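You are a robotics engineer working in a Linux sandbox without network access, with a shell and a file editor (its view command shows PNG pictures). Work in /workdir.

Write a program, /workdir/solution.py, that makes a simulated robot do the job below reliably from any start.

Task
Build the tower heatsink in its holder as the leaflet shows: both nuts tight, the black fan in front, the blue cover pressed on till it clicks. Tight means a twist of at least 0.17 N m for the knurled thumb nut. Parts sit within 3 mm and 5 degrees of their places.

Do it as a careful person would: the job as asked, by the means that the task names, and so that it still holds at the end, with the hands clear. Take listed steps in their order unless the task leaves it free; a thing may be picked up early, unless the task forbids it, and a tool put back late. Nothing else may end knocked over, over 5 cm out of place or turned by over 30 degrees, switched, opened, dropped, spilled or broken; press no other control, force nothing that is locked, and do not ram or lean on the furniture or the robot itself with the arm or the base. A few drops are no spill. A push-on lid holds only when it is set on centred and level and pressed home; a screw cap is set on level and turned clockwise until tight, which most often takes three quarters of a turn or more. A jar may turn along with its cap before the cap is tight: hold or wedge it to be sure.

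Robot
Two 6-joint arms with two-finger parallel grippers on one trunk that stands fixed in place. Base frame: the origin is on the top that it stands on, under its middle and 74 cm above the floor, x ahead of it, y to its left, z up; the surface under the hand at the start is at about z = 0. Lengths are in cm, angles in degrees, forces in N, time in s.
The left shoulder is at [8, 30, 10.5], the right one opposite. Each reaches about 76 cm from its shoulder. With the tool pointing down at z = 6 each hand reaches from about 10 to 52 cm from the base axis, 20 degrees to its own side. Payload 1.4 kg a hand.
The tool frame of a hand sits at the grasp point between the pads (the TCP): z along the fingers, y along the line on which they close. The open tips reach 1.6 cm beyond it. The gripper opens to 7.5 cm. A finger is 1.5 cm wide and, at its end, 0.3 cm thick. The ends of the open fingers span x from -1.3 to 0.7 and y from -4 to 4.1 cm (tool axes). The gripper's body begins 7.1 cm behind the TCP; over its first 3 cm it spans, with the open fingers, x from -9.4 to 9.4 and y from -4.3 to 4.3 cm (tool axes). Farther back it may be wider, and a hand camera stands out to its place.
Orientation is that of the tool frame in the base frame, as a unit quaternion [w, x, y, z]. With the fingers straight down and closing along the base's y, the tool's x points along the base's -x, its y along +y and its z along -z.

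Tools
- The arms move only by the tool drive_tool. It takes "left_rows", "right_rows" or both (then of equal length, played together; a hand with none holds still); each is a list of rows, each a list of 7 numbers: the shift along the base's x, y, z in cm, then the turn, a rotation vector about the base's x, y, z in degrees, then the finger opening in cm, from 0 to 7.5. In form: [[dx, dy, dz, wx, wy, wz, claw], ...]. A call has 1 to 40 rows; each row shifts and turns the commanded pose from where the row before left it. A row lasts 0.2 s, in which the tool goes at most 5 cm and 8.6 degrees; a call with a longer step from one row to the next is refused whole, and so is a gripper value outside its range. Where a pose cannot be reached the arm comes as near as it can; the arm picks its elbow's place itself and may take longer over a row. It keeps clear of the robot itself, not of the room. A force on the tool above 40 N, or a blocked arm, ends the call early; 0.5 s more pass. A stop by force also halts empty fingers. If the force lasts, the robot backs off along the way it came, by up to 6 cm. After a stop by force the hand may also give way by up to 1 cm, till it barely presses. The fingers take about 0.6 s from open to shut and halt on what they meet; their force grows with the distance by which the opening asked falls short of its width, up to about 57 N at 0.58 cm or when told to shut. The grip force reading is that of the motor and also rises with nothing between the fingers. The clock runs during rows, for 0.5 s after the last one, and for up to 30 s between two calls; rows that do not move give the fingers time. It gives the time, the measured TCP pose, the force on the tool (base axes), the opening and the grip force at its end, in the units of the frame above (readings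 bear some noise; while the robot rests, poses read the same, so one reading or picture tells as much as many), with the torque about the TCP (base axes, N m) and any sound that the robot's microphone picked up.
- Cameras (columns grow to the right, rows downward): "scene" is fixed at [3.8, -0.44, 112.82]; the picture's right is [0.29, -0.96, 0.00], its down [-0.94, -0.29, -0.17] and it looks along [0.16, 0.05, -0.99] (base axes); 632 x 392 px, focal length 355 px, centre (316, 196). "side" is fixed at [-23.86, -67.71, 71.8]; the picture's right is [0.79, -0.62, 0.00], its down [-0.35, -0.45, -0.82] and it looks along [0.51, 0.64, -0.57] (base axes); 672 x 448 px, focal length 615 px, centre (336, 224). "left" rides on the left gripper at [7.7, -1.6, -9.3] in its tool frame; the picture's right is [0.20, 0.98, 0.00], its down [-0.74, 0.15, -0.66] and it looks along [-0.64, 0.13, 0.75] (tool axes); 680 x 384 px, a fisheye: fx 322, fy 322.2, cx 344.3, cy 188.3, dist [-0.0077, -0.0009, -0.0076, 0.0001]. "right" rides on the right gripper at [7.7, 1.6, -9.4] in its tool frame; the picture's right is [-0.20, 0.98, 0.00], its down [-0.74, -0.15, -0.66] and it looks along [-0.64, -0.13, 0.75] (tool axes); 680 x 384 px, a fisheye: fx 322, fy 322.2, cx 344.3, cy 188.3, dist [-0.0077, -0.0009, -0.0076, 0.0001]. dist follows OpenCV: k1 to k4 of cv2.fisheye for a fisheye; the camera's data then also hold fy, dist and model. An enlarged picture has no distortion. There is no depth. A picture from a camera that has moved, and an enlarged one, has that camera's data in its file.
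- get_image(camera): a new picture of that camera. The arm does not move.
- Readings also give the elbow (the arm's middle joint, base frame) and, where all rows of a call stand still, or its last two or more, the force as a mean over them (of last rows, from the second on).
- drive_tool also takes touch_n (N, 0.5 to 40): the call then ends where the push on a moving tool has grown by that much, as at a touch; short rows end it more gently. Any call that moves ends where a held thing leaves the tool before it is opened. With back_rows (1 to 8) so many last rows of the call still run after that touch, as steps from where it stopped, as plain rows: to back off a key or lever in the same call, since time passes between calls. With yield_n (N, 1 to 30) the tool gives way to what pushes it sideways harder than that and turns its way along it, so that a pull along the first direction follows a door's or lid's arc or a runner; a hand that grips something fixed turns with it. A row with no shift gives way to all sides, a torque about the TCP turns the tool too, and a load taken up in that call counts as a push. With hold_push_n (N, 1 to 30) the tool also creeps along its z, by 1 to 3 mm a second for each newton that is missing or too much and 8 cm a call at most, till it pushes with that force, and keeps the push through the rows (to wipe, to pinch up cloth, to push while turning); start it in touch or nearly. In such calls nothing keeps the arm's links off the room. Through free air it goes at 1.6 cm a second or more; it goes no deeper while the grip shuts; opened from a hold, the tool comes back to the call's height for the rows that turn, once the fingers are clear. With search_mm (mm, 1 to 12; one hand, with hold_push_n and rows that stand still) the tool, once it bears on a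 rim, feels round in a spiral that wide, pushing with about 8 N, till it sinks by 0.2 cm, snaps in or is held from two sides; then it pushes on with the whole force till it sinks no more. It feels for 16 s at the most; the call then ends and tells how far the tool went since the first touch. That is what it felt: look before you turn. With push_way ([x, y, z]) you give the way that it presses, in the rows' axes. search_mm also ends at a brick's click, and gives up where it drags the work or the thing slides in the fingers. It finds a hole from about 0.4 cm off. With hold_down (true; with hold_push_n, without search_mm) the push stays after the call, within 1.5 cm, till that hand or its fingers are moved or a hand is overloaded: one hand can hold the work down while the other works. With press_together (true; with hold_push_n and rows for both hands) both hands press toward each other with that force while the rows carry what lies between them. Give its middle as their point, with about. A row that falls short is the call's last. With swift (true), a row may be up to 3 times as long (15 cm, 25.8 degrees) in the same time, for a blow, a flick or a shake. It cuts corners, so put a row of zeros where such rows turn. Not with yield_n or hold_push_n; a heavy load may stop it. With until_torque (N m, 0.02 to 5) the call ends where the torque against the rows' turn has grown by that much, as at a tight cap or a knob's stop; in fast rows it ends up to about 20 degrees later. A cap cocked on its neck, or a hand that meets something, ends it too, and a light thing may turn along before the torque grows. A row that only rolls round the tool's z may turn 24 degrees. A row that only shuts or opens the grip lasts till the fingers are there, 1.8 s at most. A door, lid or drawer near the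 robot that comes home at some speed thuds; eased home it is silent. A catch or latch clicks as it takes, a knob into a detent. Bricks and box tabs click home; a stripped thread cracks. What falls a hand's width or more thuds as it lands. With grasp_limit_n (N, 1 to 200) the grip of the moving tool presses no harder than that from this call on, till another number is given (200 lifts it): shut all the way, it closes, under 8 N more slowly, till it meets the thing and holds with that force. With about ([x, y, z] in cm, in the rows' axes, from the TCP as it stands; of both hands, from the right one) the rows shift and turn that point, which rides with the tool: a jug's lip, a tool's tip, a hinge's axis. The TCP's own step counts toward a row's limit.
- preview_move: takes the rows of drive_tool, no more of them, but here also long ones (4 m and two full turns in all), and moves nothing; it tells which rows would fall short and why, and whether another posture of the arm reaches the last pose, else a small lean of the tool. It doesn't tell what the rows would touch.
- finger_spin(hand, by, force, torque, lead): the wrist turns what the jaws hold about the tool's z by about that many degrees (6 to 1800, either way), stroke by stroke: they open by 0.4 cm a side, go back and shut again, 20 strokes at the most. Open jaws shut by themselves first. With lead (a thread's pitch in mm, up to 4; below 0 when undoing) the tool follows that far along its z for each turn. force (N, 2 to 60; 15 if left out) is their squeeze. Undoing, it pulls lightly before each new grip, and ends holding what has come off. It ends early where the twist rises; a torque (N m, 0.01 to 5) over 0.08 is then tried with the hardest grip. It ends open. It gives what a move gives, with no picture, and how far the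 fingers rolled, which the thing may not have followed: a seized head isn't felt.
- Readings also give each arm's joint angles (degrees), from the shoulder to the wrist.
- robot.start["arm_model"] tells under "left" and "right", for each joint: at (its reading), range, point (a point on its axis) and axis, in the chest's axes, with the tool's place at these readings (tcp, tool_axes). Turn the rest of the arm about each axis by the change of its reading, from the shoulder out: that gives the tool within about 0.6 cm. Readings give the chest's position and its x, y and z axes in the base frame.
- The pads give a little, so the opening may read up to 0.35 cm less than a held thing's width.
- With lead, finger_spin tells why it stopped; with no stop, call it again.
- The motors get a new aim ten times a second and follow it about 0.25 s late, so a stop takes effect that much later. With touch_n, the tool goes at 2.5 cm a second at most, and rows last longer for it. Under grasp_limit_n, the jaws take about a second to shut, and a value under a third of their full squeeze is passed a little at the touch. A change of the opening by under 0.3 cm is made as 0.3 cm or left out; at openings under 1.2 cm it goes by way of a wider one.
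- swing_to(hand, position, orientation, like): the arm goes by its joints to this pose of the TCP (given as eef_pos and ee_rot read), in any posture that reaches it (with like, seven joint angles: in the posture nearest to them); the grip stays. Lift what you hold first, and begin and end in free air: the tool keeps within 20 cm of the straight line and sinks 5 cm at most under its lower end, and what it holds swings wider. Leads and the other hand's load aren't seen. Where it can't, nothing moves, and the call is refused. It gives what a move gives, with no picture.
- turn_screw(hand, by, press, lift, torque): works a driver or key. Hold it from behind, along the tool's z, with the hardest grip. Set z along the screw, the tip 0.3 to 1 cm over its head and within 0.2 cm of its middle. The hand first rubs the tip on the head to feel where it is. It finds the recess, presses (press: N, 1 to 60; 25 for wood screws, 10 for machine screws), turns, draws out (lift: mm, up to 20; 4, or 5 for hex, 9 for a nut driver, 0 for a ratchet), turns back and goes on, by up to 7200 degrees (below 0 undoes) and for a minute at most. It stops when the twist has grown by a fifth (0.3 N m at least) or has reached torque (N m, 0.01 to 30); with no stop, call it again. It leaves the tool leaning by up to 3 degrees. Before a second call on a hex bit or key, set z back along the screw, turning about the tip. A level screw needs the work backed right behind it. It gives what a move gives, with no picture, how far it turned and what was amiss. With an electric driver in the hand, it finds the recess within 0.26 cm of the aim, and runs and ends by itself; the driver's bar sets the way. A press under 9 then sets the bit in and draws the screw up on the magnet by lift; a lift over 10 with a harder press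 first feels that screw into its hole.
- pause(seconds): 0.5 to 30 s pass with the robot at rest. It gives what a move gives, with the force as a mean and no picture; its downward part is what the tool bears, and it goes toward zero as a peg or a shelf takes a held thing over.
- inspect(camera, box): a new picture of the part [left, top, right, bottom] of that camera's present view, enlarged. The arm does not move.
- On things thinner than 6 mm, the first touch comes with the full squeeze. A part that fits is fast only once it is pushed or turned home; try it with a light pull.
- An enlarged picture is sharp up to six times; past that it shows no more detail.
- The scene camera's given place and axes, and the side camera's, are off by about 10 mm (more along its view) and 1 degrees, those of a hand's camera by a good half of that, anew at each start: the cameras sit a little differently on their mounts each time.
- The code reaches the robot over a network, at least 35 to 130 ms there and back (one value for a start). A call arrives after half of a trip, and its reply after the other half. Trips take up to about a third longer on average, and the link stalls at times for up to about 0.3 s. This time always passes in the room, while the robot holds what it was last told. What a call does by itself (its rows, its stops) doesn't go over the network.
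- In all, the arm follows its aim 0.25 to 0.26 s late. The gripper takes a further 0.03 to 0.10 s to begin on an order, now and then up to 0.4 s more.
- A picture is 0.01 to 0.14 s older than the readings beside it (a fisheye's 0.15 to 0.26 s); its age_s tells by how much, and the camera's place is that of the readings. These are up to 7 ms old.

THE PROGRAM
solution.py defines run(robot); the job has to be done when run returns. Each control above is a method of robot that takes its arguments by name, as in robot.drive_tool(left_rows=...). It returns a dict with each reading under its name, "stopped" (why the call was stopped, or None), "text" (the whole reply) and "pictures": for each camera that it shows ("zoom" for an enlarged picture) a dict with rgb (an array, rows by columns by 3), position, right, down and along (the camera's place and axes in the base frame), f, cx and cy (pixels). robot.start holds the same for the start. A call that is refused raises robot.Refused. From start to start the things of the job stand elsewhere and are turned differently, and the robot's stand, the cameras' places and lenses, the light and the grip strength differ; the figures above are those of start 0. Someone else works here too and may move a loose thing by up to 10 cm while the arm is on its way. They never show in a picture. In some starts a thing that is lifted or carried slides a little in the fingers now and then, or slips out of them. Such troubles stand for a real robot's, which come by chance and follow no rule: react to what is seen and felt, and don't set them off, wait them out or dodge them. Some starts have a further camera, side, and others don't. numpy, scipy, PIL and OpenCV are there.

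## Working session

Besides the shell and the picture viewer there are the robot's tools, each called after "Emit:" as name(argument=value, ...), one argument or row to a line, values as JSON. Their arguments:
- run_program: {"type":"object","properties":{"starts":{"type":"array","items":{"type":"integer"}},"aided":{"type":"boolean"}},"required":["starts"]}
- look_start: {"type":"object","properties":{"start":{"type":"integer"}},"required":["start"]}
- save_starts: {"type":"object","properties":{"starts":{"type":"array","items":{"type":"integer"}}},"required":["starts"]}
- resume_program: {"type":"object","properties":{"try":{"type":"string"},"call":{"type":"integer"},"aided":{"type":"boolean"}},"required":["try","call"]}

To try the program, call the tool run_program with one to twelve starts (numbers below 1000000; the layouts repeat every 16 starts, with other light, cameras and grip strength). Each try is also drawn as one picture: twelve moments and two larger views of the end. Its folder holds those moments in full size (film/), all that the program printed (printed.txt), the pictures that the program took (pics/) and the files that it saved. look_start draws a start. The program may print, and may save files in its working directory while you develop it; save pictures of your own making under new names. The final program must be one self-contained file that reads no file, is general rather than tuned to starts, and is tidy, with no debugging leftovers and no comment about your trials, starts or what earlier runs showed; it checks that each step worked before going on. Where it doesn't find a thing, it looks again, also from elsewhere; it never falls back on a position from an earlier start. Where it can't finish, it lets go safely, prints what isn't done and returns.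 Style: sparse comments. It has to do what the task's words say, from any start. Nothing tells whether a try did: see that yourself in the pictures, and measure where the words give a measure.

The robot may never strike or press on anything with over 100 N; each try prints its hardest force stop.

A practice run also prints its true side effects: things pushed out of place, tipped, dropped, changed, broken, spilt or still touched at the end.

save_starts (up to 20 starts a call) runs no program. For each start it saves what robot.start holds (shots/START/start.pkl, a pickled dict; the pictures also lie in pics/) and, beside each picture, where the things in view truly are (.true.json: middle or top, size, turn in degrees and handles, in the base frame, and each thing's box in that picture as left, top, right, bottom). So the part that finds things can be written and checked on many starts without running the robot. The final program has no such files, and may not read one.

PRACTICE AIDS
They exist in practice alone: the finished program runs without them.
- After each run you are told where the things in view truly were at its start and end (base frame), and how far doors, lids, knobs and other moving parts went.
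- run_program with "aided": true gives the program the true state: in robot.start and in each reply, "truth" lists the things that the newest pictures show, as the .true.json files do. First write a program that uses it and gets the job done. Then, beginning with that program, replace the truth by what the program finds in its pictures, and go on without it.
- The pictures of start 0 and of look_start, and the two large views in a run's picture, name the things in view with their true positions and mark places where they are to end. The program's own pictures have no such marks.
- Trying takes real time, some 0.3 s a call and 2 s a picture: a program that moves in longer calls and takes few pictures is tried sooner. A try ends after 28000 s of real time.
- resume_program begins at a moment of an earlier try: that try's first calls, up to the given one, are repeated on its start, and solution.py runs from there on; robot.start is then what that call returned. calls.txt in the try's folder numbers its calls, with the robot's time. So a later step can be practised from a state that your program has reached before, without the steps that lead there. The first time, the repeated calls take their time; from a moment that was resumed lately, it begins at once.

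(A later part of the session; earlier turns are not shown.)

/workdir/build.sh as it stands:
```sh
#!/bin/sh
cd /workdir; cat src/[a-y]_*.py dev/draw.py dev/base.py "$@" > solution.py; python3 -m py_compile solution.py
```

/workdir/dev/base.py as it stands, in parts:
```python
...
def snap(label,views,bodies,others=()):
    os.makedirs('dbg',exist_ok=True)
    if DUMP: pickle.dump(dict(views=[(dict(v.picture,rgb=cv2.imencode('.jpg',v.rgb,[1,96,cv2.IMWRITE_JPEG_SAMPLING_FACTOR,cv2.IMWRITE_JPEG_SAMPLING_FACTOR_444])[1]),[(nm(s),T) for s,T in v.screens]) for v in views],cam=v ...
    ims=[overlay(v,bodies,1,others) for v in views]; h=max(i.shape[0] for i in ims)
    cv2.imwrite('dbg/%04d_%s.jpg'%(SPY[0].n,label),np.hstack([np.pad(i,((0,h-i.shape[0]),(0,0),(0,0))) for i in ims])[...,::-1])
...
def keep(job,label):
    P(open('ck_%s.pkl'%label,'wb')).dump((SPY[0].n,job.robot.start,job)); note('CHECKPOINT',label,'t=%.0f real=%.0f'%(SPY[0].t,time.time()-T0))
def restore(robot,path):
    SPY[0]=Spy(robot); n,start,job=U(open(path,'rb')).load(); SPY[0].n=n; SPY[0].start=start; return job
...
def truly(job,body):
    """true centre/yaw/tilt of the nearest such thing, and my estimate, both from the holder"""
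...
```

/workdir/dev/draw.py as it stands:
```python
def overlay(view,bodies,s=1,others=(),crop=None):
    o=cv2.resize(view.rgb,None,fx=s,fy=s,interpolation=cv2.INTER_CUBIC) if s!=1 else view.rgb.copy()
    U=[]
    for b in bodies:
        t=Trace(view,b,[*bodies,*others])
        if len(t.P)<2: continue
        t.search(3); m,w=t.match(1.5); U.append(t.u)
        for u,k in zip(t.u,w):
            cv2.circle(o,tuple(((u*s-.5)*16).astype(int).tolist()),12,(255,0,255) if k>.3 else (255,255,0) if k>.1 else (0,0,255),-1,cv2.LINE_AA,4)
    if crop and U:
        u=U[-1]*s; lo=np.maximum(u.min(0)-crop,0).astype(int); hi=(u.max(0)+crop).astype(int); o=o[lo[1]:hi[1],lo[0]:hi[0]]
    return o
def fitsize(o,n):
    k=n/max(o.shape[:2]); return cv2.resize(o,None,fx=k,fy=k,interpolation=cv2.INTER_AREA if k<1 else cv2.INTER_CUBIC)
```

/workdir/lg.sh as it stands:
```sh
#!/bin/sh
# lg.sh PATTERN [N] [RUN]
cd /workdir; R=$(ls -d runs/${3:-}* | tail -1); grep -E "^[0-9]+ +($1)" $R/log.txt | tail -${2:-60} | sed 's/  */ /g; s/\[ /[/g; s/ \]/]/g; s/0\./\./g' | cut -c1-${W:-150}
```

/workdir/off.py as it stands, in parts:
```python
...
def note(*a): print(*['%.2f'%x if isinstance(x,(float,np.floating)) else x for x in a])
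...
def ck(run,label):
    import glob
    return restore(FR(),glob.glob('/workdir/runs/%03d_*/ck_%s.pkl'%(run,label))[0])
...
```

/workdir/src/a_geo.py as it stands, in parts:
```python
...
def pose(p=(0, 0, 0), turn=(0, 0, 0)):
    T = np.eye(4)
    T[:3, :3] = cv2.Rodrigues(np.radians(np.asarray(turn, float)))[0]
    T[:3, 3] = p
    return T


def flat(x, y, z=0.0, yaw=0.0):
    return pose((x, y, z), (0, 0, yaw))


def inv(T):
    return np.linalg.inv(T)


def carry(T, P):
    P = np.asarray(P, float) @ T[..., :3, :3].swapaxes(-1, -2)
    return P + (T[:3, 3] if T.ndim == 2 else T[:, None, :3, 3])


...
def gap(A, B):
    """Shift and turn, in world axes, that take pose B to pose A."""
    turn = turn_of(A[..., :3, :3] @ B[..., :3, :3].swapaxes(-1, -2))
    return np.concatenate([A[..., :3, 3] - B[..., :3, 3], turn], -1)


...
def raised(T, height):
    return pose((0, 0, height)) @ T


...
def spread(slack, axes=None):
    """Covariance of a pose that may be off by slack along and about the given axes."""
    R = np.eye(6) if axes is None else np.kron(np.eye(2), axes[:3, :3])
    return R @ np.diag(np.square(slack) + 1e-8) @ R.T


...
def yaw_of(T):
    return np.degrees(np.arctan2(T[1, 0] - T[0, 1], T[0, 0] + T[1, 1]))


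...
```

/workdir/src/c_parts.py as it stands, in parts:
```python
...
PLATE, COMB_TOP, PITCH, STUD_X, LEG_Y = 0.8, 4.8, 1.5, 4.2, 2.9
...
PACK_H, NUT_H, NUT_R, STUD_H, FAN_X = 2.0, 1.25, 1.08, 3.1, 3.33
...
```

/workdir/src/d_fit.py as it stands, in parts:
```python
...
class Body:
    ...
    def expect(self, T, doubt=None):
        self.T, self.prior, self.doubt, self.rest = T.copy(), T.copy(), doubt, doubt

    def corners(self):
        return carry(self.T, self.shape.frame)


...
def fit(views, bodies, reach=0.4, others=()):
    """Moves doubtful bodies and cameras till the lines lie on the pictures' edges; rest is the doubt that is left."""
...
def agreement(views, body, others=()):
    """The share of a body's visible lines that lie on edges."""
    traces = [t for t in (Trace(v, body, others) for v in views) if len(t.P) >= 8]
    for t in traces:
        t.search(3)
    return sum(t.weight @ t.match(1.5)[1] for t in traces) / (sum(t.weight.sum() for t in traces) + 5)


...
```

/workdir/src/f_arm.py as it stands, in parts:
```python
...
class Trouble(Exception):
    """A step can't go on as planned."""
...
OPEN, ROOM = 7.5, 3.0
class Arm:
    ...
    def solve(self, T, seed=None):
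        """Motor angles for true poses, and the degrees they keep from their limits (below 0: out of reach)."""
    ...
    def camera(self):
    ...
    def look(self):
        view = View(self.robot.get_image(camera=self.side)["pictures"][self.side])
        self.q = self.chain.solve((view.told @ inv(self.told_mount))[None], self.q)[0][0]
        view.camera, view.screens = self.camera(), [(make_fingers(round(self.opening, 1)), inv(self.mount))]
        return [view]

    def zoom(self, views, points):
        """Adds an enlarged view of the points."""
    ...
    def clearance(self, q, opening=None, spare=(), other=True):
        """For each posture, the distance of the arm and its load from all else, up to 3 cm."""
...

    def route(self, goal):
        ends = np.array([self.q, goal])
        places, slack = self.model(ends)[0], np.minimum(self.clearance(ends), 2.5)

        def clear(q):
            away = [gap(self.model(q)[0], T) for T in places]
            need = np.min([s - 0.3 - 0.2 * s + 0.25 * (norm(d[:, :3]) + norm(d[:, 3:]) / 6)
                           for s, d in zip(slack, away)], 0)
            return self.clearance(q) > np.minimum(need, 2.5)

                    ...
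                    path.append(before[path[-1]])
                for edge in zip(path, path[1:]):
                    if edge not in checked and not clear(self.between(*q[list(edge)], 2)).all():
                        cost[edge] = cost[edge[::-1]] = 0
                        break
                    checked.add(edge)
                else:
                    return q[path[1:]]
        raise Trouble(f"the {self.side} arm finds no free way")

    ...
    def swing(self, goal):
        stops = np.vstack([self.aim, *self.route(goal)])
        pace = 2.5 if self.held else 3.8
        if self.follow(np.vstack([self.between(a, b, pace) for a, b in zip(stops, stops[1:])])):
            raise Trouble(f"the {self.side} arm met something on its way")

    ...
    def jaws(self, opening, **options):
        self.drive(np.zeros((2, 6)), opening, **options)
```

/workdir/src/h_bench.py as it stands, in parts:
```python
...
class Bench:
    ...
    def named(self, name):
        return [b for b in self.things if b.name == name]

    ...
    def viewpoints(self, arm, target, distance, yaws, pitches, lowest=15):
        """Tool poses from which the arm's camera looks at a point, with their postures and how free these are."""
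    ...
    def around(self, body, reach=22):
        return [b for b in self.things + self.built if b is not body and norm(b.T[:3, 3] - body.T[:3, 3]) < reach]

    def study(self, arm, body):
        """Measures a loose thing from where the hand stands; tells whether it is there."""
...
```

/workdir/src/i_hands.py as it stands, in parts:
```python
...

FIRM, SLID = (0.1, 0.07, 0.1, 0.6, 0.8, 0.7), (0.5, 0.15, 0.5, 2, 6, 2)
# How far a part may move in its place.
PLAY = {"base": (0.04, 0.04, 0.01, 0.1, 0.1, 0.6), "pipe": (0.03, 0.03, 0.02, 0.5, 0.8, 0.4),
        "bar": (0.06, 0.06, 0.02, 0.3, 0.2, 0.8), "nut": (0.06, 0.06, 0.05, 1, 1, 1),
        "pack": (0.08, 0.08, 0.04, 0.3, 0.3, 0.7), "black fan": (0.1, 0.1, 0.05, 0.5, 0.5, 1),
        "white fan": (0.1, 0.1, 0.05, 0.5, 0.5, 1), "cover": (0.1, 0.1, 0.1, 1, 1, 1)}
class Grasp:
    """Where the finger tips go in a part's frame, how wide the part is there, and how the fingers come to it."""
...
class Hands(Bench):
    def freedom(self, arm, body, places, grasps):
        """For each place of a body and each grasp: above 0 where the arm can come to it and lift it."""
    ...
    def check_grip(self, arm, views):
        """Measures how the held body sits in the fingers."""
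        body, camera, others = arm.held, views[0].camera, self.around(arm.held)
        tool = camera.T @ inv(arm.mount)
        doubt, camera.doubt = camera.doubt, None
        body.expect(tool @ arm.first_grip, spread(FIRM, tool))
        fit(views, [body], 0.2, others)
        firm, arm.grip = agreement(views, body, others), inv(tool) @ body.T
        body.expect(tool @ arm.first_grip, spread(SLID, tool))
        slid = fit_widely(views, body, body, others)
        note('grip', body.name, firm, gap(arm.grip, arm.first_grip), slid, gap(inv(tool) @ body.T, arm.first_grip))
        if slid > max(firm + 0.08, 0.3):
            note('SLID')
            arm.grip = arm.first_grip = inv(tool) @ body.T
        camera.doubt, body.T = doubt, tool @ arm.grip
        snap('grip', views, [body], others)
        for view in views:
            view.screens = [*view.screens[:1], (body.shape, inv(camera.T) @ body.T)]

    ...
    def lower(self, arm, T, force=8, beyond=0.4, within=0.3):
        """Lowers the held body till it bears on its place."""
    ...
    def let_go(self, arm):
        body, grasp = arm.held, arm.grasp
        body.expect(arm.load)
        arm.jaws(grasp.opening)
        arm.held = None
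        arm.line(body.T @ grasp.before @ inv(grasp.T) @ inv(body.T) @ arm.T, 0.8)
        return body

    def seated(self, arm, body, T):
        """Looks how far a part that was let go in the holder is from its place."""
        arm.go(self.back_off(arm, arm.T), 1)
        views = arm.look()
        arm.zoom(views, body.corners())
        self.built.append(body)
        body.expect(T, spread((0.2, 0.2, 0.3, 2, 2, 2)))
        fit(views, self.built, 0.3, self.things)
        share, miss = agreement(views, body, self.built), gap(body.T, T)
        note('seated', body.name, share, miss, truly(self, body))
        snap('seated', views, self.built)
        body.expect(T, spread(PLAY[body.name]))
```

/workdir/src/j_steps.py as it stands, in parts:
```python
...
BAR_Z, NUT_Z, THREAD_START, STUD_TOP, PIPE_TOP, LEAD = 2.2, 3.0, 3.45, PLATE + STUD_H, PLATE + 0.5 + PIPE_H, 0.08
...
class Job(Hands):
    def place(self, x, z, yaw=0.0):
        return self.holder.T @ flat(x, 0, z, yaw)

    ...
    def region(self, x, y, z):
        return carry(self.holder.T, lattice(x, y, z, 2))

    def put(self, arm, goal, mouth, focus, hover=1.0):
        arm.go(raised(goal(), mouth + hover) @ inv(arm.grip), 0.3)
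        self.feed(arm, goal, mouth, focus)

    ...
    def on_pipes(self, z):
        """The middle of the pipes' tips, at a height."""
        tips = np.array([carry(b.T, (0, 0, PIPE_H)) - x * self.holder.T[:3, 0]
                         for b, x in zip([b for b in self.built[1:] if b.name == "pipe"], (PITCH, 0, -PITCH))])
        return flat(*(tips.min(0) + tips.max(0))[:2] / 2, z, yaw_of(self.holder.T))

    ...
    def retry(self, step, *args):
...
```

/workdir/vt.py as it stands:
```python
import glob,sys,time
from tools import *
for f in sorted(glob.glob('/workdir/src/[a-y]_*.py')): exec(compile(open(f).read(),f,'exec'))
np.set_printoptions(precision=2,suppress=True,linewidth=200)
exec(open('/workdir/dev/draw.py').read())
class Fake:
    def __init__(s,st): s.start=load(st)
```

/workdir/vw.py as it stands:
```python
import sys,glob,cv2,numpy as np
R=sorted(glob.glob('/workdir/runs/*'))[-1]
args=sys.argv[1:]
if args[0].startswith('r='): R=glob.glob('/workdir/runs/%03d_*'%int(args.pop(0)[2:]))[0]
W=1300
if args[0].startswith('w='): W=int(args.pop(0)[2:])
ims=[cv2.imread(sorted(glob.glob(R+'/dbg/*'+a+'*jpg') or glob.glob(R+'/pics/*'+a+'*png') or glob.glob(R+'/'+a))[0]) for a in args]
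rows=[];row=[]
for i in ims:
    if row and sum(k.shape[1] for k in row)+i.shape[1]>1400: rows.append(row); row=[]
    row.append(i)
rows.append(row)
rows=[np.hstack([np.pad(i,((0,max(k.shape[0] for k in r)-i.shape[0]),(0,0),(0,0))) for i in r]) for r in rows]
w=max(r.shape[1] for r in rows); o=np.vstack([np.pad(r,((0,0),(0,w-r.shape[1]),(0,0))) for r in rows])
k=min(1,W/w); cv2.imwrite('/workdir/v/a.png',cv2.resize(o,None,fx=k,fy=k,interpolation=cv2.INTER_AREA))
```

```bash
cd /workdir && W=210 ./lg.sh "grip pipe|align|SLID" 60 | sed -n '3,24p'; ./lg.sh "tighten|stroke" 400 | awk '$1>278 && $1<300 || $1>366' | cut -c1-110; grep -E "^(38[6-9]|39[0-9]) " runs/024_start3/moves.txt | cut -c1-170
```

```text
89 grip pipe .33 [-.04 .04 .03 -.22 .28 .37] .43 [.7 .09 .77 .19 .23 1.04]
89 SLID
96 grip pipe .58 [.03 -.01 .01 .17 .04 .03] .74 [.72 .01 .64 .91 .11 .76]
96 SLID
96 align .62 [-.02 .2 .94 .9 .69 .5] TRUE [1.5 -.1 1.3] yaw -91.0 tilt 1 | mine [1.45 -.11 1.32] 89.5 1.1
118 grip pipe .48 [.03 -.03 .06 .15 .43 .07] .63 [-.27 .05 .25 -.03 -1.2 .32]
118 SLID
123 grip pipe .60 [.01 -.01 -.03 .02 .19 -.07] .60 [.02 -.02 -.05 .06 .45 -.09]
123 align .57 [.07 -.05 .01 -.28 -.16 -.02] TRUE [-.1 . 11.3] yaw -9.0 tilt 1 | mine [-.05 .02 11.26] -9.0 .3
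144 grip pipe .66 [-.13 .01 .09 -.03 .28 -.02] .70 [-.18 .02 .21 -.3 -.54 -.21]
149 grip pipe .55 [-.14 .01 .1 .01 .19 .07] .56 [-.17 .04 .21 .37 -.27 .47]
149 align .55 [.21 . .14 -.16 .29 -.03] TRUE [-1.7 . 11.] yaw -91.0 tilt 1 | mine [-1.74 -.02 11.13] -9.0 .3
193 align .67 [-.02 .05 .09 -.26 .06 -.01] TRUE [-.1 -.1 17.2] yaw 9.0 tilt 17 | mine [-.08 -.05 17.13] 9.0 17.1
198 align .45 [-.19 .03 .04 -.04 .39 -.05] TRUE [.2 . 5.3] yaw 9.0 tilt 1 | mine [.18 -.01 5.26] -89.8 .4
228 align .58 [.11 -.06 .02 .02 .36 .22] TRUE [-4.3 . 5.] yaw -41.0 tilt 0 | mine [-4.29 .01 5.] 74.0 .4
320 align .47 [-.07 .06 .13 .06 .19 .16] TRUE [4.3 -.1 4.9] yaw 98.0 tilt 1 | mine [4.27 -.12 4.89] -77.1 .2
408 align .65 [-.05 .03 -.05 . .07 -.21] TRUE [.1 . 15.4] yaw 9.0 tilt 0 | mine [.11 -.03 15.35] -89.8 .1
279 stroke 2024.00 122.27 [. .05 .05] [-1.39 -2.38 -.12] 1.94 TRUE [-4.2 .1 3.7] yaw 10.0 tilt 0 |
280 stroke 207.00 122.46 [-.05 .1 .02] [-1.36 -1.45 .15] 1.94 TRUE [-4.2 .1 3.7] yaw 55.0 tilt 0 | 
281 stroke 2116.00 122.35 [-.07 -.03 .06] [-.53 -2.05 -.47] 1.94 TRUE [-4.2 .1 3.7] yaw 1.0 tilt 0 | 
282 stroke 2162.00 122.24 [-.11 -.07 .04] [-1.94 -1.65 .41] 1.94 TRUE [-4.2 .1 3.7] yaw -35.0 tilt 0 |
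283 stroke 2208.00 139.88 [.07 .04 -.03] [-.2 2.9 1.9] 1.94 TRUE [-4.2 .1 3.7] yaw -61.0 tilt 1 |
285 tighten 165.00 166.53 [.02 -.12 .24] 2.06 TRUE [-4.2 .1 3.7] yaw -62.0 tilt 0 |
286 tighten 162.00 163.86 [-.03 .04 .25] 2.06 TRUE [-4.2 .1 3.7] yaw -63.0 tilt 0 |
287 tighten 159.00 16.99 [.03 .09 .23] 2.08 TRUE [-4.2 .1 3.7] yaw -63.0 tilt 0 |
288 tighten 156.00 157.39 [.01 -.03 .15] 2.06 TRUE [-4.2 .1 3.7] yaw -63.0 tilt 0 |
289 tighten 153.00 154.43 [-.07 -.06 .08] 2.06 TRUE [-4.2 .1 3.7] yaw -63.0 tilt 0 |
290 tighten 15.00 151.40 [-.06 .01 .09] 2.03 TRUE [-4.2 .1 3.7] yaw -63.0 tilt 0 |
291 tighten 147.00 147.75 [-.07 .03 .04] 2.02 TRUE [-4.2 .1 3.7] yaw -63.0 tilt 0 |
292 tighten 144.00 144.94 [-.08 . -.02] 1.98 TRUE [-4.2 .1 3.7] yaw -63.0 tilt 0 |
293 tighten 141.00 141.95 [-.02 -.06 .05] 1.95 TRUE [-4.2 .1 3.7] yaw -63.0 tilt 0 |
294 tighten 138.00 139.74 [-.06 .14 .09] 1.94 TRUE [-4.2 .1 3.7] yaw -63.0 tilt 0 |
295 tighten 135.00 137.09 [-.02 . .28] 1.94 TRUE [-4.2 .1 3.7] yaw -64.0 tilt 0 |
296 tighten 132.00 134.15 [-.04 -.05 .3] 1.94 TRUE [-4.2 .1 3.7] yaw -67.0 tilt 0 |
297 tighten 129.00 131.29 [-.02 . .32] 1.94 TRUE [-4.2 .1 3.7] yaw -7.0 tilt 0 |
367 stroke 2236.00 -33.58 [.1 -.09 .] [-1.38 -.51 1.72] 1.94 TRUE [4.2 . 3.7] yaw -103.0 tilt 0 | m
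368 stroke 2288.00 -33.47 [-.05 .02 .04] [3.21 1.06 1.64] 1.94 TRUE [4.2 . 3.7] yaw -148.0 tilt 0 | m
369 stroke 234.00 -33.58 [-.08 .02 .03] [3.13 1.04 2.29] 1.95 TRUE [4.2 -.1 3.7] yaw 166.0 tilt 0 |
370 stroke 2392.00 -33.35 [.06 .05 .05] [2.66 .92 .93] 1.95 TRUE [4.2 . 3.7] yaw 122.0 tilt 0 | mi
371 stroke 2444.00 -29.92 [-.02 . -.05] [-3.2 -.8 -.1] 1.94 TRUE [4.2 -.1 3.7] yaw 82.0 tilt 0 | 
373 tighten 15.00 16.21 [. .01 .07] 1.94 TRUE [4.2 -.1 3.7] yaw 82.0 tilt 0 | 
374 tighten 12.00 14.13 [.04 .03 .23] 1.94 TRUE [4.2 -.1 3.7] yaw 81.0 tilt 0 | 
375 tighten 9.00 11.57 [.02 .07 .33] 1.94 TRUE [4.2 -.1 3.7] yaw 79.0 tilt 0 | 
386 drive t993 r n3 d[-0.09  0.03 -0.03 -0.    0.01  0.17] c7.00  -> p[ 18.97 -15.62   4.9 ] F[1.01 0.21 0.58] M[0.   0.01 0.03] o7.02 g0  
387 drive t995 r n7 d[ 0.    0.02 -2.21 -0.    0.   -0.  ] c7.00 {'touch_n': 12} -> p[ 18.91 -15.61   2.69] F[ 0.42 -0.44  1.28] M[ 0.01 -0.01 -0.03] o7.02 g0  
388 drive t997 r n2 d[0. 0. 0. 0. 0. 0.] c0.00  -> p[ 18.94 -15.67   2.68] F[-0.17 -0.43  0.24] M[-0.01  0.04  0.  ] o5.10 g53  
389 drive t999 r n9 d[-0.   -0.05  5.01  0.   -0.    0.  ] c0.00  -> p[ 18.89 -15.59   6.31] F[ 0.1 -0.3 -0.9] M[0.03 0.   0.01] o0.00 g23 stopped in row 6 (right hand): 
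390 drive t1000 r n2 d[0. 0. 0. 0. 0. 0.] c7.50  -> p[ 18.91 -15.61   6.3 ] F[-0.13  0.03  0.11] M[ 0.   -0.01  0.02] o7.50 g0  
392 drive t1002 r n2 d[0. 0. 0. 0. 0. 0.] c7.00  -> p[ 18.91 -15.61   6.3 ] F[-0.28 -0.08 -0.24] M[0.   0.02 0.  ] o7.01 g0  
393 drive t1004 r n5 d[ 0.   -6.77  4.31 -0.8   0.83  2.58] c7.00  -> p[ 18.98 -22.34  10.55] F[ 0.05 -0.42 -0.88] M[0.01 0.01 0.  ] o7.01 g0  
395 drive t1006 r n5 d[ 0.19  6.6  -5.8   0.48 -0.52 -0.16] c7.00  -> p[ 19.09 -15.77   4.93] F[-0.86  0.26 -0.14] M[ 0.   -0.03 -0.04] o7.01 g0  
397 drive t1007 r n3 d[-0.02  0.01 -0.04 -0.01  0.01 -0.07] c7.00  -> p[ 19.12 -15.77   4.88] F[ 0.   -0.34  0.34] M[0.02 0.   0.02] o7.01 g0  
398 drive t1009 r n7 d[ 0.    0.02 -2.21 -0.    0.   -0.  ] c7.00 {'touch_n': 12} -> p[ 19.08 -15.75   2.65] F[0.42 0.   0.24] M[0.01 0.06 0.  ] o7.01 g0  
399 drive t1011 r n2 d[0. 0. 0. 0. 0. 0.] c0.00  -> p[ 19.1  -15.8    2.65] F[-0.37 -0.23  0.31] M[0.01 0.04 0.03] o5.10 g53  
```

```bash
cd /workdir && sed -i 's|s/0\\./\\./g|s/\\b0\\./\\./g|' lg.sh && python3 - <<'E'
s=open('src/f_arm.py').read()
s=s.replace('''    def route(self, goal):
        ends''','''    def route(self, goal, widening=0.25):
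        """Postures on a free way to the goal; near its ends the way may be as tight as they are."""
        ends''')
s=s.replace("s - 0.3 - 0.2 * s + 0.25 * (norm","s - 0.3 - 0.2 * s + widening * (norm")
s=s.replace('''        raise Trouble(f"the {self.side} arm finds no free way")''','''        if widening > 0.03:
            return self.route(goal, widening / 3)
        raise Trouble(f"the {self.side} arm finds no free way")''')
open('src/f_arm.py','w').write(s)
s=open('src/i_hands.py').read()
s=s.replace('''FIRM, SLID = (0.1, 0.07, 0.1, 0.6, 0.8, 0.7), (0.5, 0.15, 0.5, 2, 6, 2)
''','''FIRM, SLID = (0.12, 0.07, 0.12, 0.6, 0.8, 0.7), (0.3, 0.12, 0.3, 2, 5, 2)
''')
s=s.replace('''        body.expect(tool @ arm.first_grip, spread(FIRM, tool))''','''        body.expect(tool @ arm.first_grip, spread(FIRM, tool) * (4 if body.name == "pipe" else 1))''')
s=s.replace('''        body.expect(tool @ arm.first_grip, spread(SLID, tool))''','''        body.expect(raised(tool @ arm.first_grip, -0.3), spread(SLID, tool) + spread((0, 0, 0.7, 0, 0, 0)))''')
a=s.index('    def seated')
s=s[:a]+'''    def seated(self, arm, body, T):
        """Looks how far a part that was let go in the holder is from its place."""
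        views = arm.look()
        arm.zoom(views, body.corners())
        self.built.append(body)
        body.expect(T, spread((0.2, 0.2, 0.3, 2, 2, 2)))
        fit(views, self.built, 0.3, self.things)
        share, miss = agreement(views, body, self.built), gap(body.T, T)
        note('seated', body.name, share, miss, truly(self, body))
        snap('seated', views, self.built)
        body.expect(T, spread(PLAY[body.name]))
'''
open('src/i_hands.py','w').write(s)
E
cat > dev/t2.py <<'E'
def run(robot):
    j=restore(robot,'/workdir/runs/024_start3/ck_held_pack0.pkl'); arm=j.right; z=COMB_TOP; self=j
    self.put(arm, lambda: self.on_pipes(z), PIPE_TOP - z, self.region((-3, 3), (-4.2, 4.2), (11, 16.5)))
    self.lower(arm, self.place(0, z))
    self.seated(arm, self.let_go(arm), self.place(0, z))
    for k in range(1,4): j.retry(j.set_pack,k); keep(j,'pack%d'%k)
E
./build.sh dev/t2.py
```

```text
(no output)
```

Emit:
resume_program(
  try="024_start3",
  call=401,
  aided=true,
)

```text
start 3: the program ran to its end; ended at 1184 s after 85 calls; force stops 0; side effects: none; picture: runs/025_start3/film.png
truly, at the start (base frame, cm): copper base block middle [28.2, 19.4, 1.6], turned 58.0 degrees; looped heat pipe middle [40.6, 18.5, 7.0], turned -90.0 degrees; looped heat pipe middle [44.4, 18.5, 7.0], turned -90.0 degrees; looped heat pipe middle [48.4, 18.5, 7.0], turned -90.0 degrees; clamp bar middle [60.1, 26.3, 0.9], turned -110.0 degrees; fin pack middle [18.6, -14.3, 1.0], turned 95.0 degrees; fin pack middle [23.1, -40.1, 1.0], turned -98.0 degrees; fin pack middle [16.2, -1.3, 1.0], turned -49.0 degrees; fin pack middle [36.5, -43.7, 1.0], turned -40.0 degrees; slide-on fan middle [35.1, -26.2, 4.2], turned -116.0 degrees; slide-on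 fan middle [44.8, -31.8, 4.2], turned -128.0 degrees; knurled thumb nut middle [25.6, -1.1, 0.7], turned -63.0 degrees; knurled thumb nut middle [33.5, 6.2, 0.7], turned -114.0 degrees; top cover middle [45.5, 1.7, 0.7], turned -105.0 degrees; carton middle [48.0, 43.5, 4.5], turned 0.0 degrees; tower heatsink leaflet middle [62.2, -10.5, 13.3], turned -91.0 degrees
truly, at the end (base frame, cm): copper base block middle [37.0, -10.5, 2.4], turned 89.0 degrees; looped heat pipe middle [38.5, -10.5, 7.6], turned -90.0 degrees; looped heat pipe middle [37.0, -10.5, 7.6], turned -90.0 degrees; looped heat pipe middle [35.5, -10.5, 7.6], turned -90.0 degrees; clamp bar middle [37.0, -10.5, 3.1], turned 89.0 degrees; fin pack middle [37.0, -10.5, 5.8], turned 90.0 degrees; fin pack middle [37.0, -10.5, 9.8], turned 90.0 degrees; fin pack middle [37.0, -10.5, 7.8], turned -90.0 degrees; fin pack middle [37.0, -10.5, 11.8], turned 90.0 degrees; slide-on fan middle [35.1, -26.2, 4.2], turned -116.0 degrees; slide-on fan middle [44.8, -31.8, 4.2], turned -128.0 degrees; knurled thumb nut middle [32.8, -10.4, 3.7], turned -69.0 degrees; knurled thumb nut middle [41.2, -10.6, 3.7], turned 79.0 degrees; top cover middle [45.5, 1.7, 0.7], turned -105.0 degrees; tower heatsink leaflet middle [62.2, -10.5, 13.3], turned -91.0 degrees
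```

```bash
cd /workdir && ./lg.sh "feed|lower|seated|SLID|CHECK|the |relay|align" 90
```

```text
407 align .66 [.01 .05 .01 .08 -.06 -.15] TRUE [. . 15.4] yaw 90.0 tilt 0 | mine [.04 -.04 15.29] -89.8 .1
409 feed [. . 8.5] [.05 .01 -.58 .11 .2 .1] [2.01 .71 .36]
410 lower True [-.14 . .11 .44 .03 .15] [-.8 . -.1]
414 seated pack .64 [.02 -. -.03 .08 -.08 .15] TRUE [. . 5.8] yaw 90.0 tilt 0 | mine [.02 -.01 5.77] -89.8 .1
424 CHECKPOINT held_pack1 t=1058 real=1049
428 align .77 [-.02 .1 -. .49 -.18 -.35] TRUE [.1 . 15.3] yaw -90.0 tilt 1 | mine [.14 -.05 15.3] -89.7 .5
432 feed [. . 6.5] [-.03 -.05 -.46 -.12 .17 -.02] [1.67 .92 .29]
433 lower True [-.02 -.04 -.03 .19 -.14 -.08] [1.98 .61 9.71]
437 seated pack .65 [.05 -.05 -.03 .14 -.09 -.02] TRUE [.1 . 7.8] yaw -90.0 tilt 0 | mine [.05 -.05 7.77] 90.0 .2
437 CHECKPOINT pack1 t=1080 real=1071
447 CHECKPOINT held_pack2 t=1112 real=1102
453 align .75 [-.02 .15 .12 .63 -.21 .16] TRUE [.2 -.1 15.2] yaw 90.0 tilt 1 | mine [.13 -.11 15.18] 89.8 .7
457 feed [. . 4.5] [-.03 -.08 -.46 .14 .02 .08] [1.42 .79 .7]
458 lower True [-.05 -.06 -.05 .21 -.22 .03] [-.7 -.9 -.5]
462 seated pack .68 [-. -.04 -.05 .09 -.08 .17] TRUE [. . 9.8] yaw 90.0 tilt 0 | mine [-. -.04 9.75] -89.8 .1
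462 CHECKPOINT pack2 t=1141 real=1135
472 CHECKPOINT held_pack3 t=1159 real=1148
477 align .72 [-.06 .14 .17 .8 -.1 -.02] TRUE [.1 -.2 15.2] yaw 90.0 tilt 1 | mine [.08 -.11 15.13] -90.0 .8
481 feed [. . 2.5] [-.06 -.13 -.55 -.21 -.1 -.11] [1.84 .51 .24]
482 lower True [-.06 .01 -.02 .46 -.31 .01] [1.73 .49 7.46]
486 seated pack .74 [-.01 . -.05 .09 -.01 -.04] TRUE [. . 11.8] yaw 90.0 tilt 0 | mine [-.01 -. 11.75] 90.0 .1
486 CHECKPOINT pack3 t=1184 real=1178
```

```bash
cd /workdir && cat > dev/t2.py <<'E'
def run(robot):
    j=restore(robot,'/workdir/runs/025_start3/ck_pack3.pkl'); arm=j.right; self=j
    arm.jaws(OPEN)
    for name in ('black fan','white fan'):
        b=j.named(name)[0]; note(name,b.T[:3,3],yaw_of(b.T))
        n=0
        for yaw in range(-90,91,30):
            T,q=j.viewpoints(arm,carry(b.T,(1,0,2)),17,[yaw],(0,-10,10,20),9)
            if len(q):
                arm.swing(q[0]); j.study(arm,b); v=arm.look(); arm.zoom(v,b.corners()); fit(v,[b],0.3,j.around(b)); snap('fan',v,[b],j.around(b)); n+=1
                note(name,yaw,carry(inv(b.T),v[0].camera.T[:3,3]))
E
./build.sh dev/t2.py; ls runs/025_start3/pics | tail -4
```

```text
540_right.json
540_right.png
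541_zoom.json
541_zoom.png
```

Emit:
resume_program(
  try="025_start3",
  call=486,
  aided=true,
)

```text
start 3: the program ran to its end; ended at 1185 s after 1 calls; force stops 0; side effects: none; picture: runs/026_start3/film.png
truly, at the start (base frame, cm): copper base block middle [28.2, 19.4, 1.6], turned 58.0 degrees; looped heat pipe middle [40.6, 18.5, 7.0], turned -90.0 degrees; looped heat pipe middle [44.4, 18.5, 7.0], turned -90.0 degrees; looped heat pipe middle [48.4, 18.5, 7.0], turned -90.0 degrees; clamp bar middle [60.1, 26.3, 0.9], turned -110.0 degrees; fin pack middle [18.6, -14.3, 1.0], turned 95.0 degrees; fin pack middle [23.1, -40.1, 1.0], turned -98.0 degrees; fin pack middle [16.2, -1.3, 1.0], turned -49.0 degrees; fin pack middle [36.5, -43.7, 1.0], turned -40.0 degrees; slide-on fan middle [35.1, -26.2, 4.2], turned -116.0 degrees; slide-on fan middle [44.8, -31.8, 4.2], turned -128.0 degrees; knurled thumb nut middle [25.6, -1.1, 0.7], turned -63.0 degrees; knurled thumb nut middle [33.5, 6.2, 0.7], turned -114.0 degrees; top cover middle [45.5, 1.7, 0.7], turned -105.0 degrees; carton middle [48.0, 43.5, 4.5], turned 0.0 degrees; tower heatsink leaflet middle [62.2, -10.5, 13.3], turned -91.0 degrees
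truly, at the end (base frame, cm): copper base block middle [37.0, -10.5, 2.4], turned 89.0 degrees; looped heat pipe middle [38.5, -10.5, 7.6], turned -90.0 degrees; looped heat pipe middle [37.0, -10.5, 7.6], turned -90.0 degrees; looped heat pipe middle [35.5, -10.5, 7.6], turned -90.0 degrees; clamp bar middle [37.0, -10.5, 3.1], turned 89.0 degrees; fin pack middle [37.0, -10.5, 5.8], turned 90.0 degrees; fin pack middle [37.0, -10.5, 9.8], turned 90.0 degrees; fin pack middle [37.0, -10.5, 7.8], turned -90.0 degrees; fin pack middle [37.0, -10.5, 11.8], turned 90.0 degrees; slide-on fan middle [35.1, -26.2, 4.2], turned -116.0 degrees; slide-on fan middle [44.8, -31.8, 4.2], turned -128.0 degrees; knurled thumb nut middle [32.8, -10.4, 3.7], turned -69.0 degrees; knurled thumb nut middle [41.2, -10.6, 3.7], turned 79.0 degrees; top cover middle [45.5, 1.7, 0.7], turned -105.0 degrees; tower heatsink leaflet middle [62.2, -10.5, 13.3], turned -91.0 degrees
```

```bash
cd /workdir && ./lg.sh "black|white" 90; ls runs/026*/pics | grep zoom.png | tr '\n' ' '
```

```text
487 black fan [34.63 -25.79 -.] -26.60
487 white fan [44.3 -31.53 .] -38.83
543_zoom.png 
```

```bash
cd /workdir && cat > d8.py <<'E'
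exec(open('off.py').read())
j=ck(25,'pack3')
for name,x,yaw0 in (('black fan',-FAN_X,0),('white fan',FAN_X,180)):
    b=j.named(name)[0]
    for arm in j.arms:
        for yaw in (90,-90):
            row=[]
            for p in (-20,-10,0,10,20,30,40,50,60):
                g=Grasp((-0.6,0,5.8),yaw,p,2.51,4.0,3*Z)
                T=np.array([j.place(x,z,yaw0)@g.T for z in (14.5,13,10,7.4)])
                q,room=arm.solve(T); c=arm.clearance(q,2.6,[b],other=False)
                row.append('%d:%.0f/%.1f'%(p,room.min(),c[:3].min()))
            print(name,arm.side,yaw,' '.join(row))
    for arm in j.arms:
        gs=[Grasp((-0.6,0,5.8),yaw,p,2.51,4.0,3*Z) for yaw in(90,-90) for p in (-20,-10,0,10,20,30,40,50,60)]
        print(' pick',arm.side,j.freedom(arm,b,[b.T],gs)[0].reshape(2,-1))
b=j.named('cover')[0]
for arm in j.arms:
    for yaw in (0,90,180,-90):
        row=[]
        for p in (-20,-10,0,10,20,30,40,50,60):
            g=Grasp((0,0,0.3),yaw,p,4.8,6,3*Z)
            q,room=arm.solve(np.array([j.place(0,z,0)@g.T for z in (15,12.8)])); c=arm.clearance(q,7.5,[b],other=False)
            row.append('%d:%.0f/%.1f'%(p,room.min(),c[:1].min()))
        print('cover',arm.side,yaw,' '.join(row))
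E
python3 d8.py; python3 vw.py r=25 0486_seated 0477_fix
```

```text
black fan left 90 -20:-17/2.4 -10:-99/2.4 0:-99/1.8 10:-99/2.2 20:-99/3.0 30:-99/3.0 40:-99/3.0 50:-99/2.2 60:-99/1.5
black fan left -90 -20:-99/2.9 -10:-99/3.0 0:-99/2.7 10:-99/1.9 20:-99/1.9 30:-99/2.7 40:14/2.6 50:34/2.5 60:49/2.4
black fan right 90 -20:-99/2.4 -10:-26/2.4 0:-16/2.5 10:-8/2.6 20:-0/2.7 30:6/2.7 40:13/2.6 50:19/2.5 60:25/2.4
black fan right -90 -20:4/2.4 -10:-3/2.5 0:-10/2.5 10:-20/2.6 20:-30/2.7 30:-44/2.7 40:-99/1.9 50:-99/1.5 60:-99/2.3
 pick left [[0. 0. 0. 0. 0. 0. 0. 0. 0.]
 [0. 0. 0. 0. 0. 0. 0. 0. 0.]]
 pick right [[0.   0.   0.78 1.   1.   1.   1.   1.   1.  ]
 [0.91 0.44 0.   0.   0.   0.   0.   0.   0.  ]]
white fan left 90 -20:-99/0.4 -10:-99/0.5 0:-99/0.3 10:-99/-0.1 20:-99/0.1 30:-99/1.0 40:-99/2.5 50:16/2.5 60:41/2.4
white fan left -90 -20:-99/2.1 -10:-99/0.7 0:-99/0.1 10:-99/-0.1 20:-99/1.2 30:-99/2.2 40:-99/-0.0 50:-99/-0.3 60:-99/0.6
white fan right 90 -20:-2/2.4 -10:-10/2.5 0:-20/2.5 10:-99/2.7 20:-99/2.7 30:-99/2.0 40:-99/1.2 50:-99/0.7 60:-99/0.2
white fan right -90 -20:-99/1.5 -10:-99/2.1 0:-99/2.5 10:-99/2.6 20:-13/2.8 30:-3/2.7 40:5/2.6 50:12/2.5 60:18/2.4
 pick left [[0. 0. 0. 0. 0. 0. 0. 0. 0.]
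 [0. 0. 0. 0. 0. 0. 0. 0. 0.]]
 pick right [[0.   0.   0.07 0.79 1.   1.   1.   1.   1.  ]
 [0.23 0.   0.   0.   0.   0.   0.   0.   0.  ]]
cover left 0 -20:-99/0.2 -10:-99/0.5 0:-99/0.2 10:-99/-0.0 20:-99/0.5 30:-99/0.5 40:5/1.6 50:24/1.6 60:37/1.6
cover left 90 -20:-14/2.7 -10:-99/2.2 0:-99/0.1 10:-99/-0.4 20:-99/0.6 30:-99/1.7 40:-99/1.4 50:-99/1.5 60:-99/0.7
cover left 180 -20:-6/1.6 -10:-99/0.6 0:-99/0.5 10:-99/-0.1 20:-99/0.9 30:-99/1.6 40:-99/2.0 50:-99/1.8 60:-99/1.8
cover left -90 -20:-99/0.2 -10:-99/0.2 0:-99/-0.0 10:-99/-0.2 20:-99/0.5 30:-99/2.1 40:22/2.8 50:41/2.8 60:46/2.8
cover right 0 -20:-99/0.4 -10:-27/1.6 0:-7/1.6 10:6/1.6 20:17/1.6 30:29/1.6 40:40/1.6 50:53/1.6 60:46/1.6
cover right 90 -20:-26/2.7 -10:-15/2.7 0:-5/2.8 10:2/2.8 20:9/2.8 30:16/2.8 40:22/2.8 50:27/2.8 60:31/2.8
cover right 180 -20:-21/1.6 -10:-23/1.6 0:-26/1.6 10:-30/1.6 20:-34/1.6 30:-99/1.4 40:-99/0.1 50:-99/0.7 60:-99/0.1
cover right -90 -20:11/2.7 -10:7/2.7 0:0/2.8 10:-9/2.8 20:-19/2.8 30:-31/2.8 40:-99/2.3 50:-99/1.6 60:-99/1.3
```

View /workdir/v/a.png

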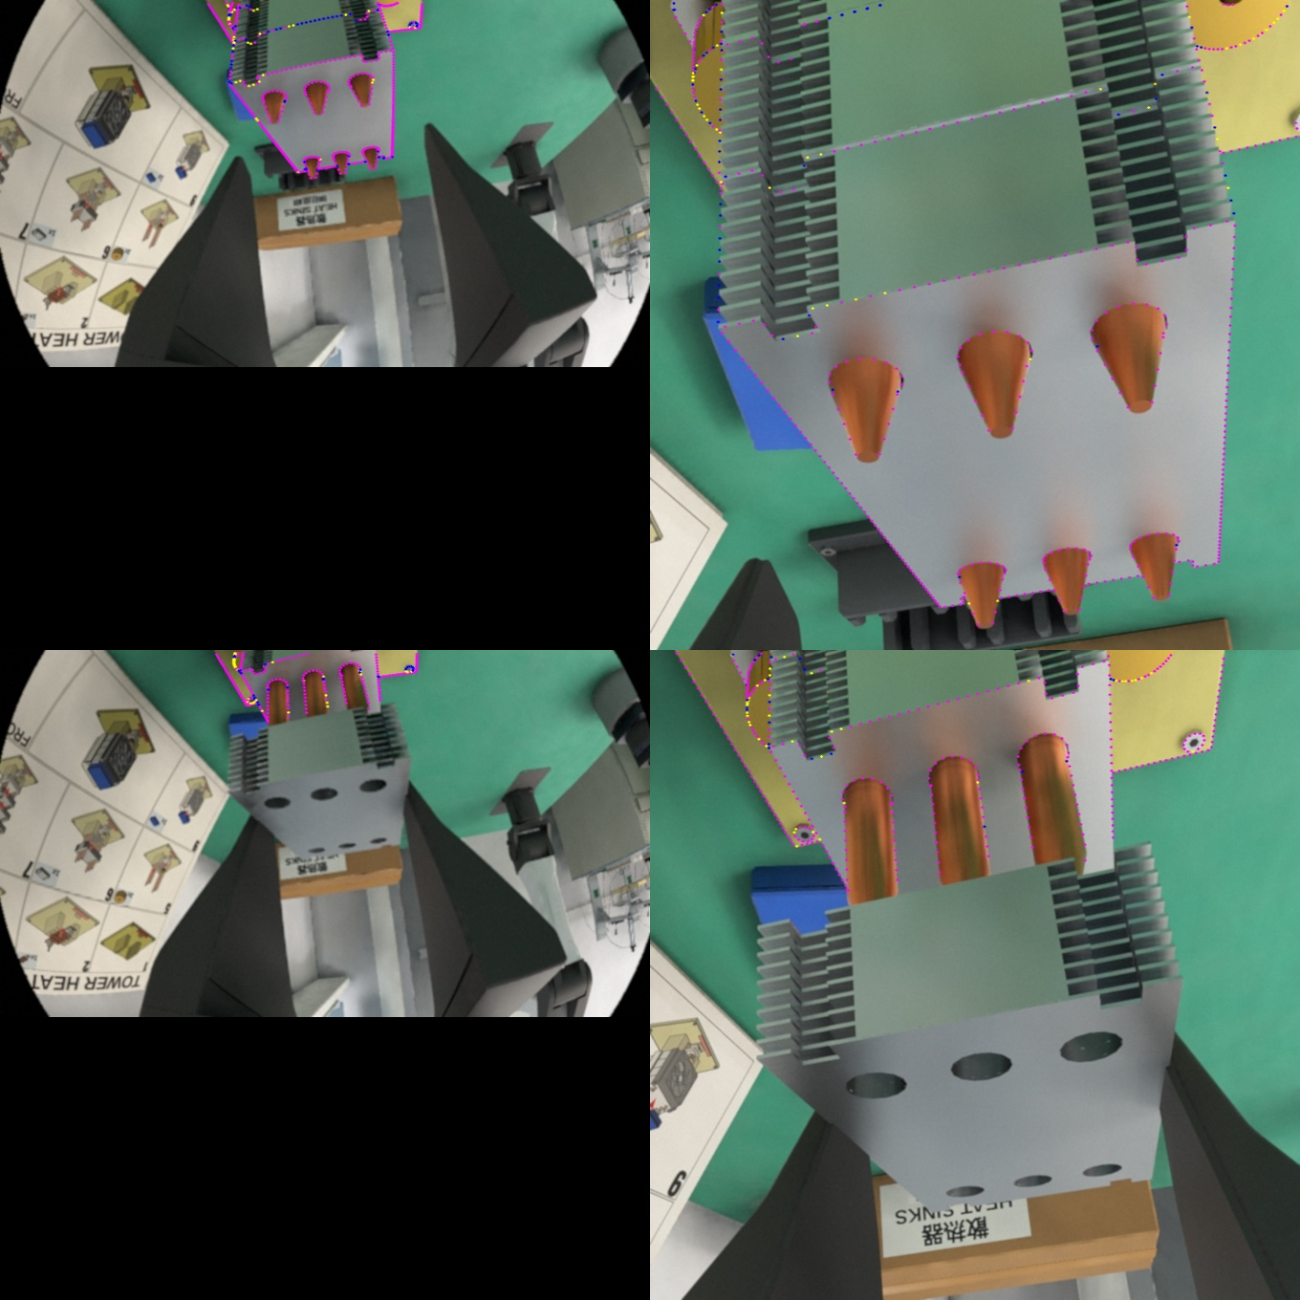

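```bash
cd /workdir && cat > d8.py <<'E'
exec(open('off.py').read())
j=ck(25,'pack3')
for shift in ((0,0,0),(-5,5,0)):
  for name,x,yaw0,yaw in (('black fan',-FAN_X,0,-90),('white fan',FAN_X,180,90)):
    b=j.named(name)[0]
    for arm,sg in ((j.right,1),(j.left,-1)):
            row=[]
            for p in (-20,-25,-30,-35,-40,-45,-50,-60):
                g=Grasp((-0.6,0,5.8),yaw*sg,p,2.51,4.0,3*Z)
                T=np.array([pose(shift)@j.place(x,z,yaw0)@g.T for z in (14.5,13,10,7.4)])
                q,room=arm.solve(T); c=arm.clearance(q,2.6,[b],other=False)
                row.append('%d:%.0f/%.1f'%(p,room.min(),c[:3].min()))
            print(name,arm.side,yaw*sg,' '.join(row), q[1])
arm=j.right
for yaw in (-90,90):
  print(yaw)
  for pos in ((20,-20),(25,-10),(30,-25),(40,-28)):
    gs=[Grasp((-0.6,0,5.8),yaw,p,2.51,4.0,3*Z) for p in (-30,-35,-40,-45)]
    q,room=arm.solve([flat(*pos,0,a)@g.T for a in range(0,360,30) for g in gs])
    print(pos,room.reshape(-1,4).max(1).round())
E
python3 d8.py
```

```text
black fan right -90 -20:4/2.4 -25:7/2.4 -30:9/2.3 -35:12/2.2 -40:15/2.1 -45:18/2.1 -50:19/1.9 -60:21/1.4 [  4.44  -1.   116.13  58.18  31.71  96.9 ]
black fan left 90 -20:-17/2.4 -25:-17/2.4 -30:-17/2.3 -35:-18/2.2 -40:-18/2.1 -45:-20/2.0 -50:-22/1.9 -60:-27/1.4 [ 38.05  10.74 109.14  17.44  46.45 144.99]
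white fan right 90 -20:-2/2.4 -25:1/2.4 -30:5/2.3 -35:8/2.2 -40:11/2.1 -45:14/2.1 -50:17/1.9 -60:23/1.4 [ 3.56 16.16 96.49 62.1  31.63 95.15]
white fan left -90 -20:-99/2.1 -25:-99/2.4 -30:-10/2.3 -35:-11/2.2 -40:-12/2.1 -45:-13/2.0 -50:-15/1.9 -60:-20/1.4 [ 31.63  25.21  88.89  27.9   41.97 138.4 ]
black fan right -90 -20:-6/3.0 -25:-4/3.0 -30:-3/3.0 -35:-2/3.0 -40:-1/3.0 -45:-1/3.0 -50:-1/3.0 -60:-3/2.9 [ 17.69 -15.68 130.21  38.12  35.55 121.05]
black fan left 90 -20:-18/3.0 -25:-17/3.0 -30:-17/3.0 -35:-17/3.0 -40:-18/3.0 -45:-19/3.0 -50:-20/3.0 -60:-26/3.0 [ 36.51  -4.1  124.74  17.77  45.35 143.51]
white fan right 90 -20:2/2.3 -25:3/2.3 -30:4/2.3 -35:5/2.2 -40:6/2.1 -45:6/2.0 -50:6/1.5 -60:4/0.4 [ 13.35   2.8  113.2   42.74  33.8  113.74]
white fan left -90 -20:-10/2.6 -25:-9/2.7 -30:-9/2.8 -35:-9/2.9 -40:-10/2.9 -45:-11/2.9 -50:-12/2.9 -60:-18/2.8 [ 29.14  10.97 107.5   25.74  40.35 135.54]
-90
(20, -20) [ 22.  17.  11.   6.   4.   5.  10.  17.  23.  20. -24.  15.]
(25, -10) [ 14.  28.  12.   0.  -7.  -7.  -0.  12.  28.  13. -35. -38.]
(30, -25) [ 24.  11.   2.  -3.  -3.   4.  15.  29.  13. -40. -25.  28.]
(40, -28) [ 19.  -1. -18. -30. -22.  -5.  15.  27. -17. -58. -24.  22.]
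90
(20, -20) [ 10.  16.  21.  19. -53.  17.  23.  18.  11.   6.   4.   5.]
(25, -10) [  0.  12.  28.  12. -39. -34.  15.  28.  12.  -0.  -7.  -7.]
(30, -25) [ 15.  29.  11. -45. -21.  28.  24.  11.   1.  -4.  -2.   4.]
(40, -28) [ 16.  27. -19. -61. -22.  22.  18.  -2. -19. -30. -20.  -4.]
```

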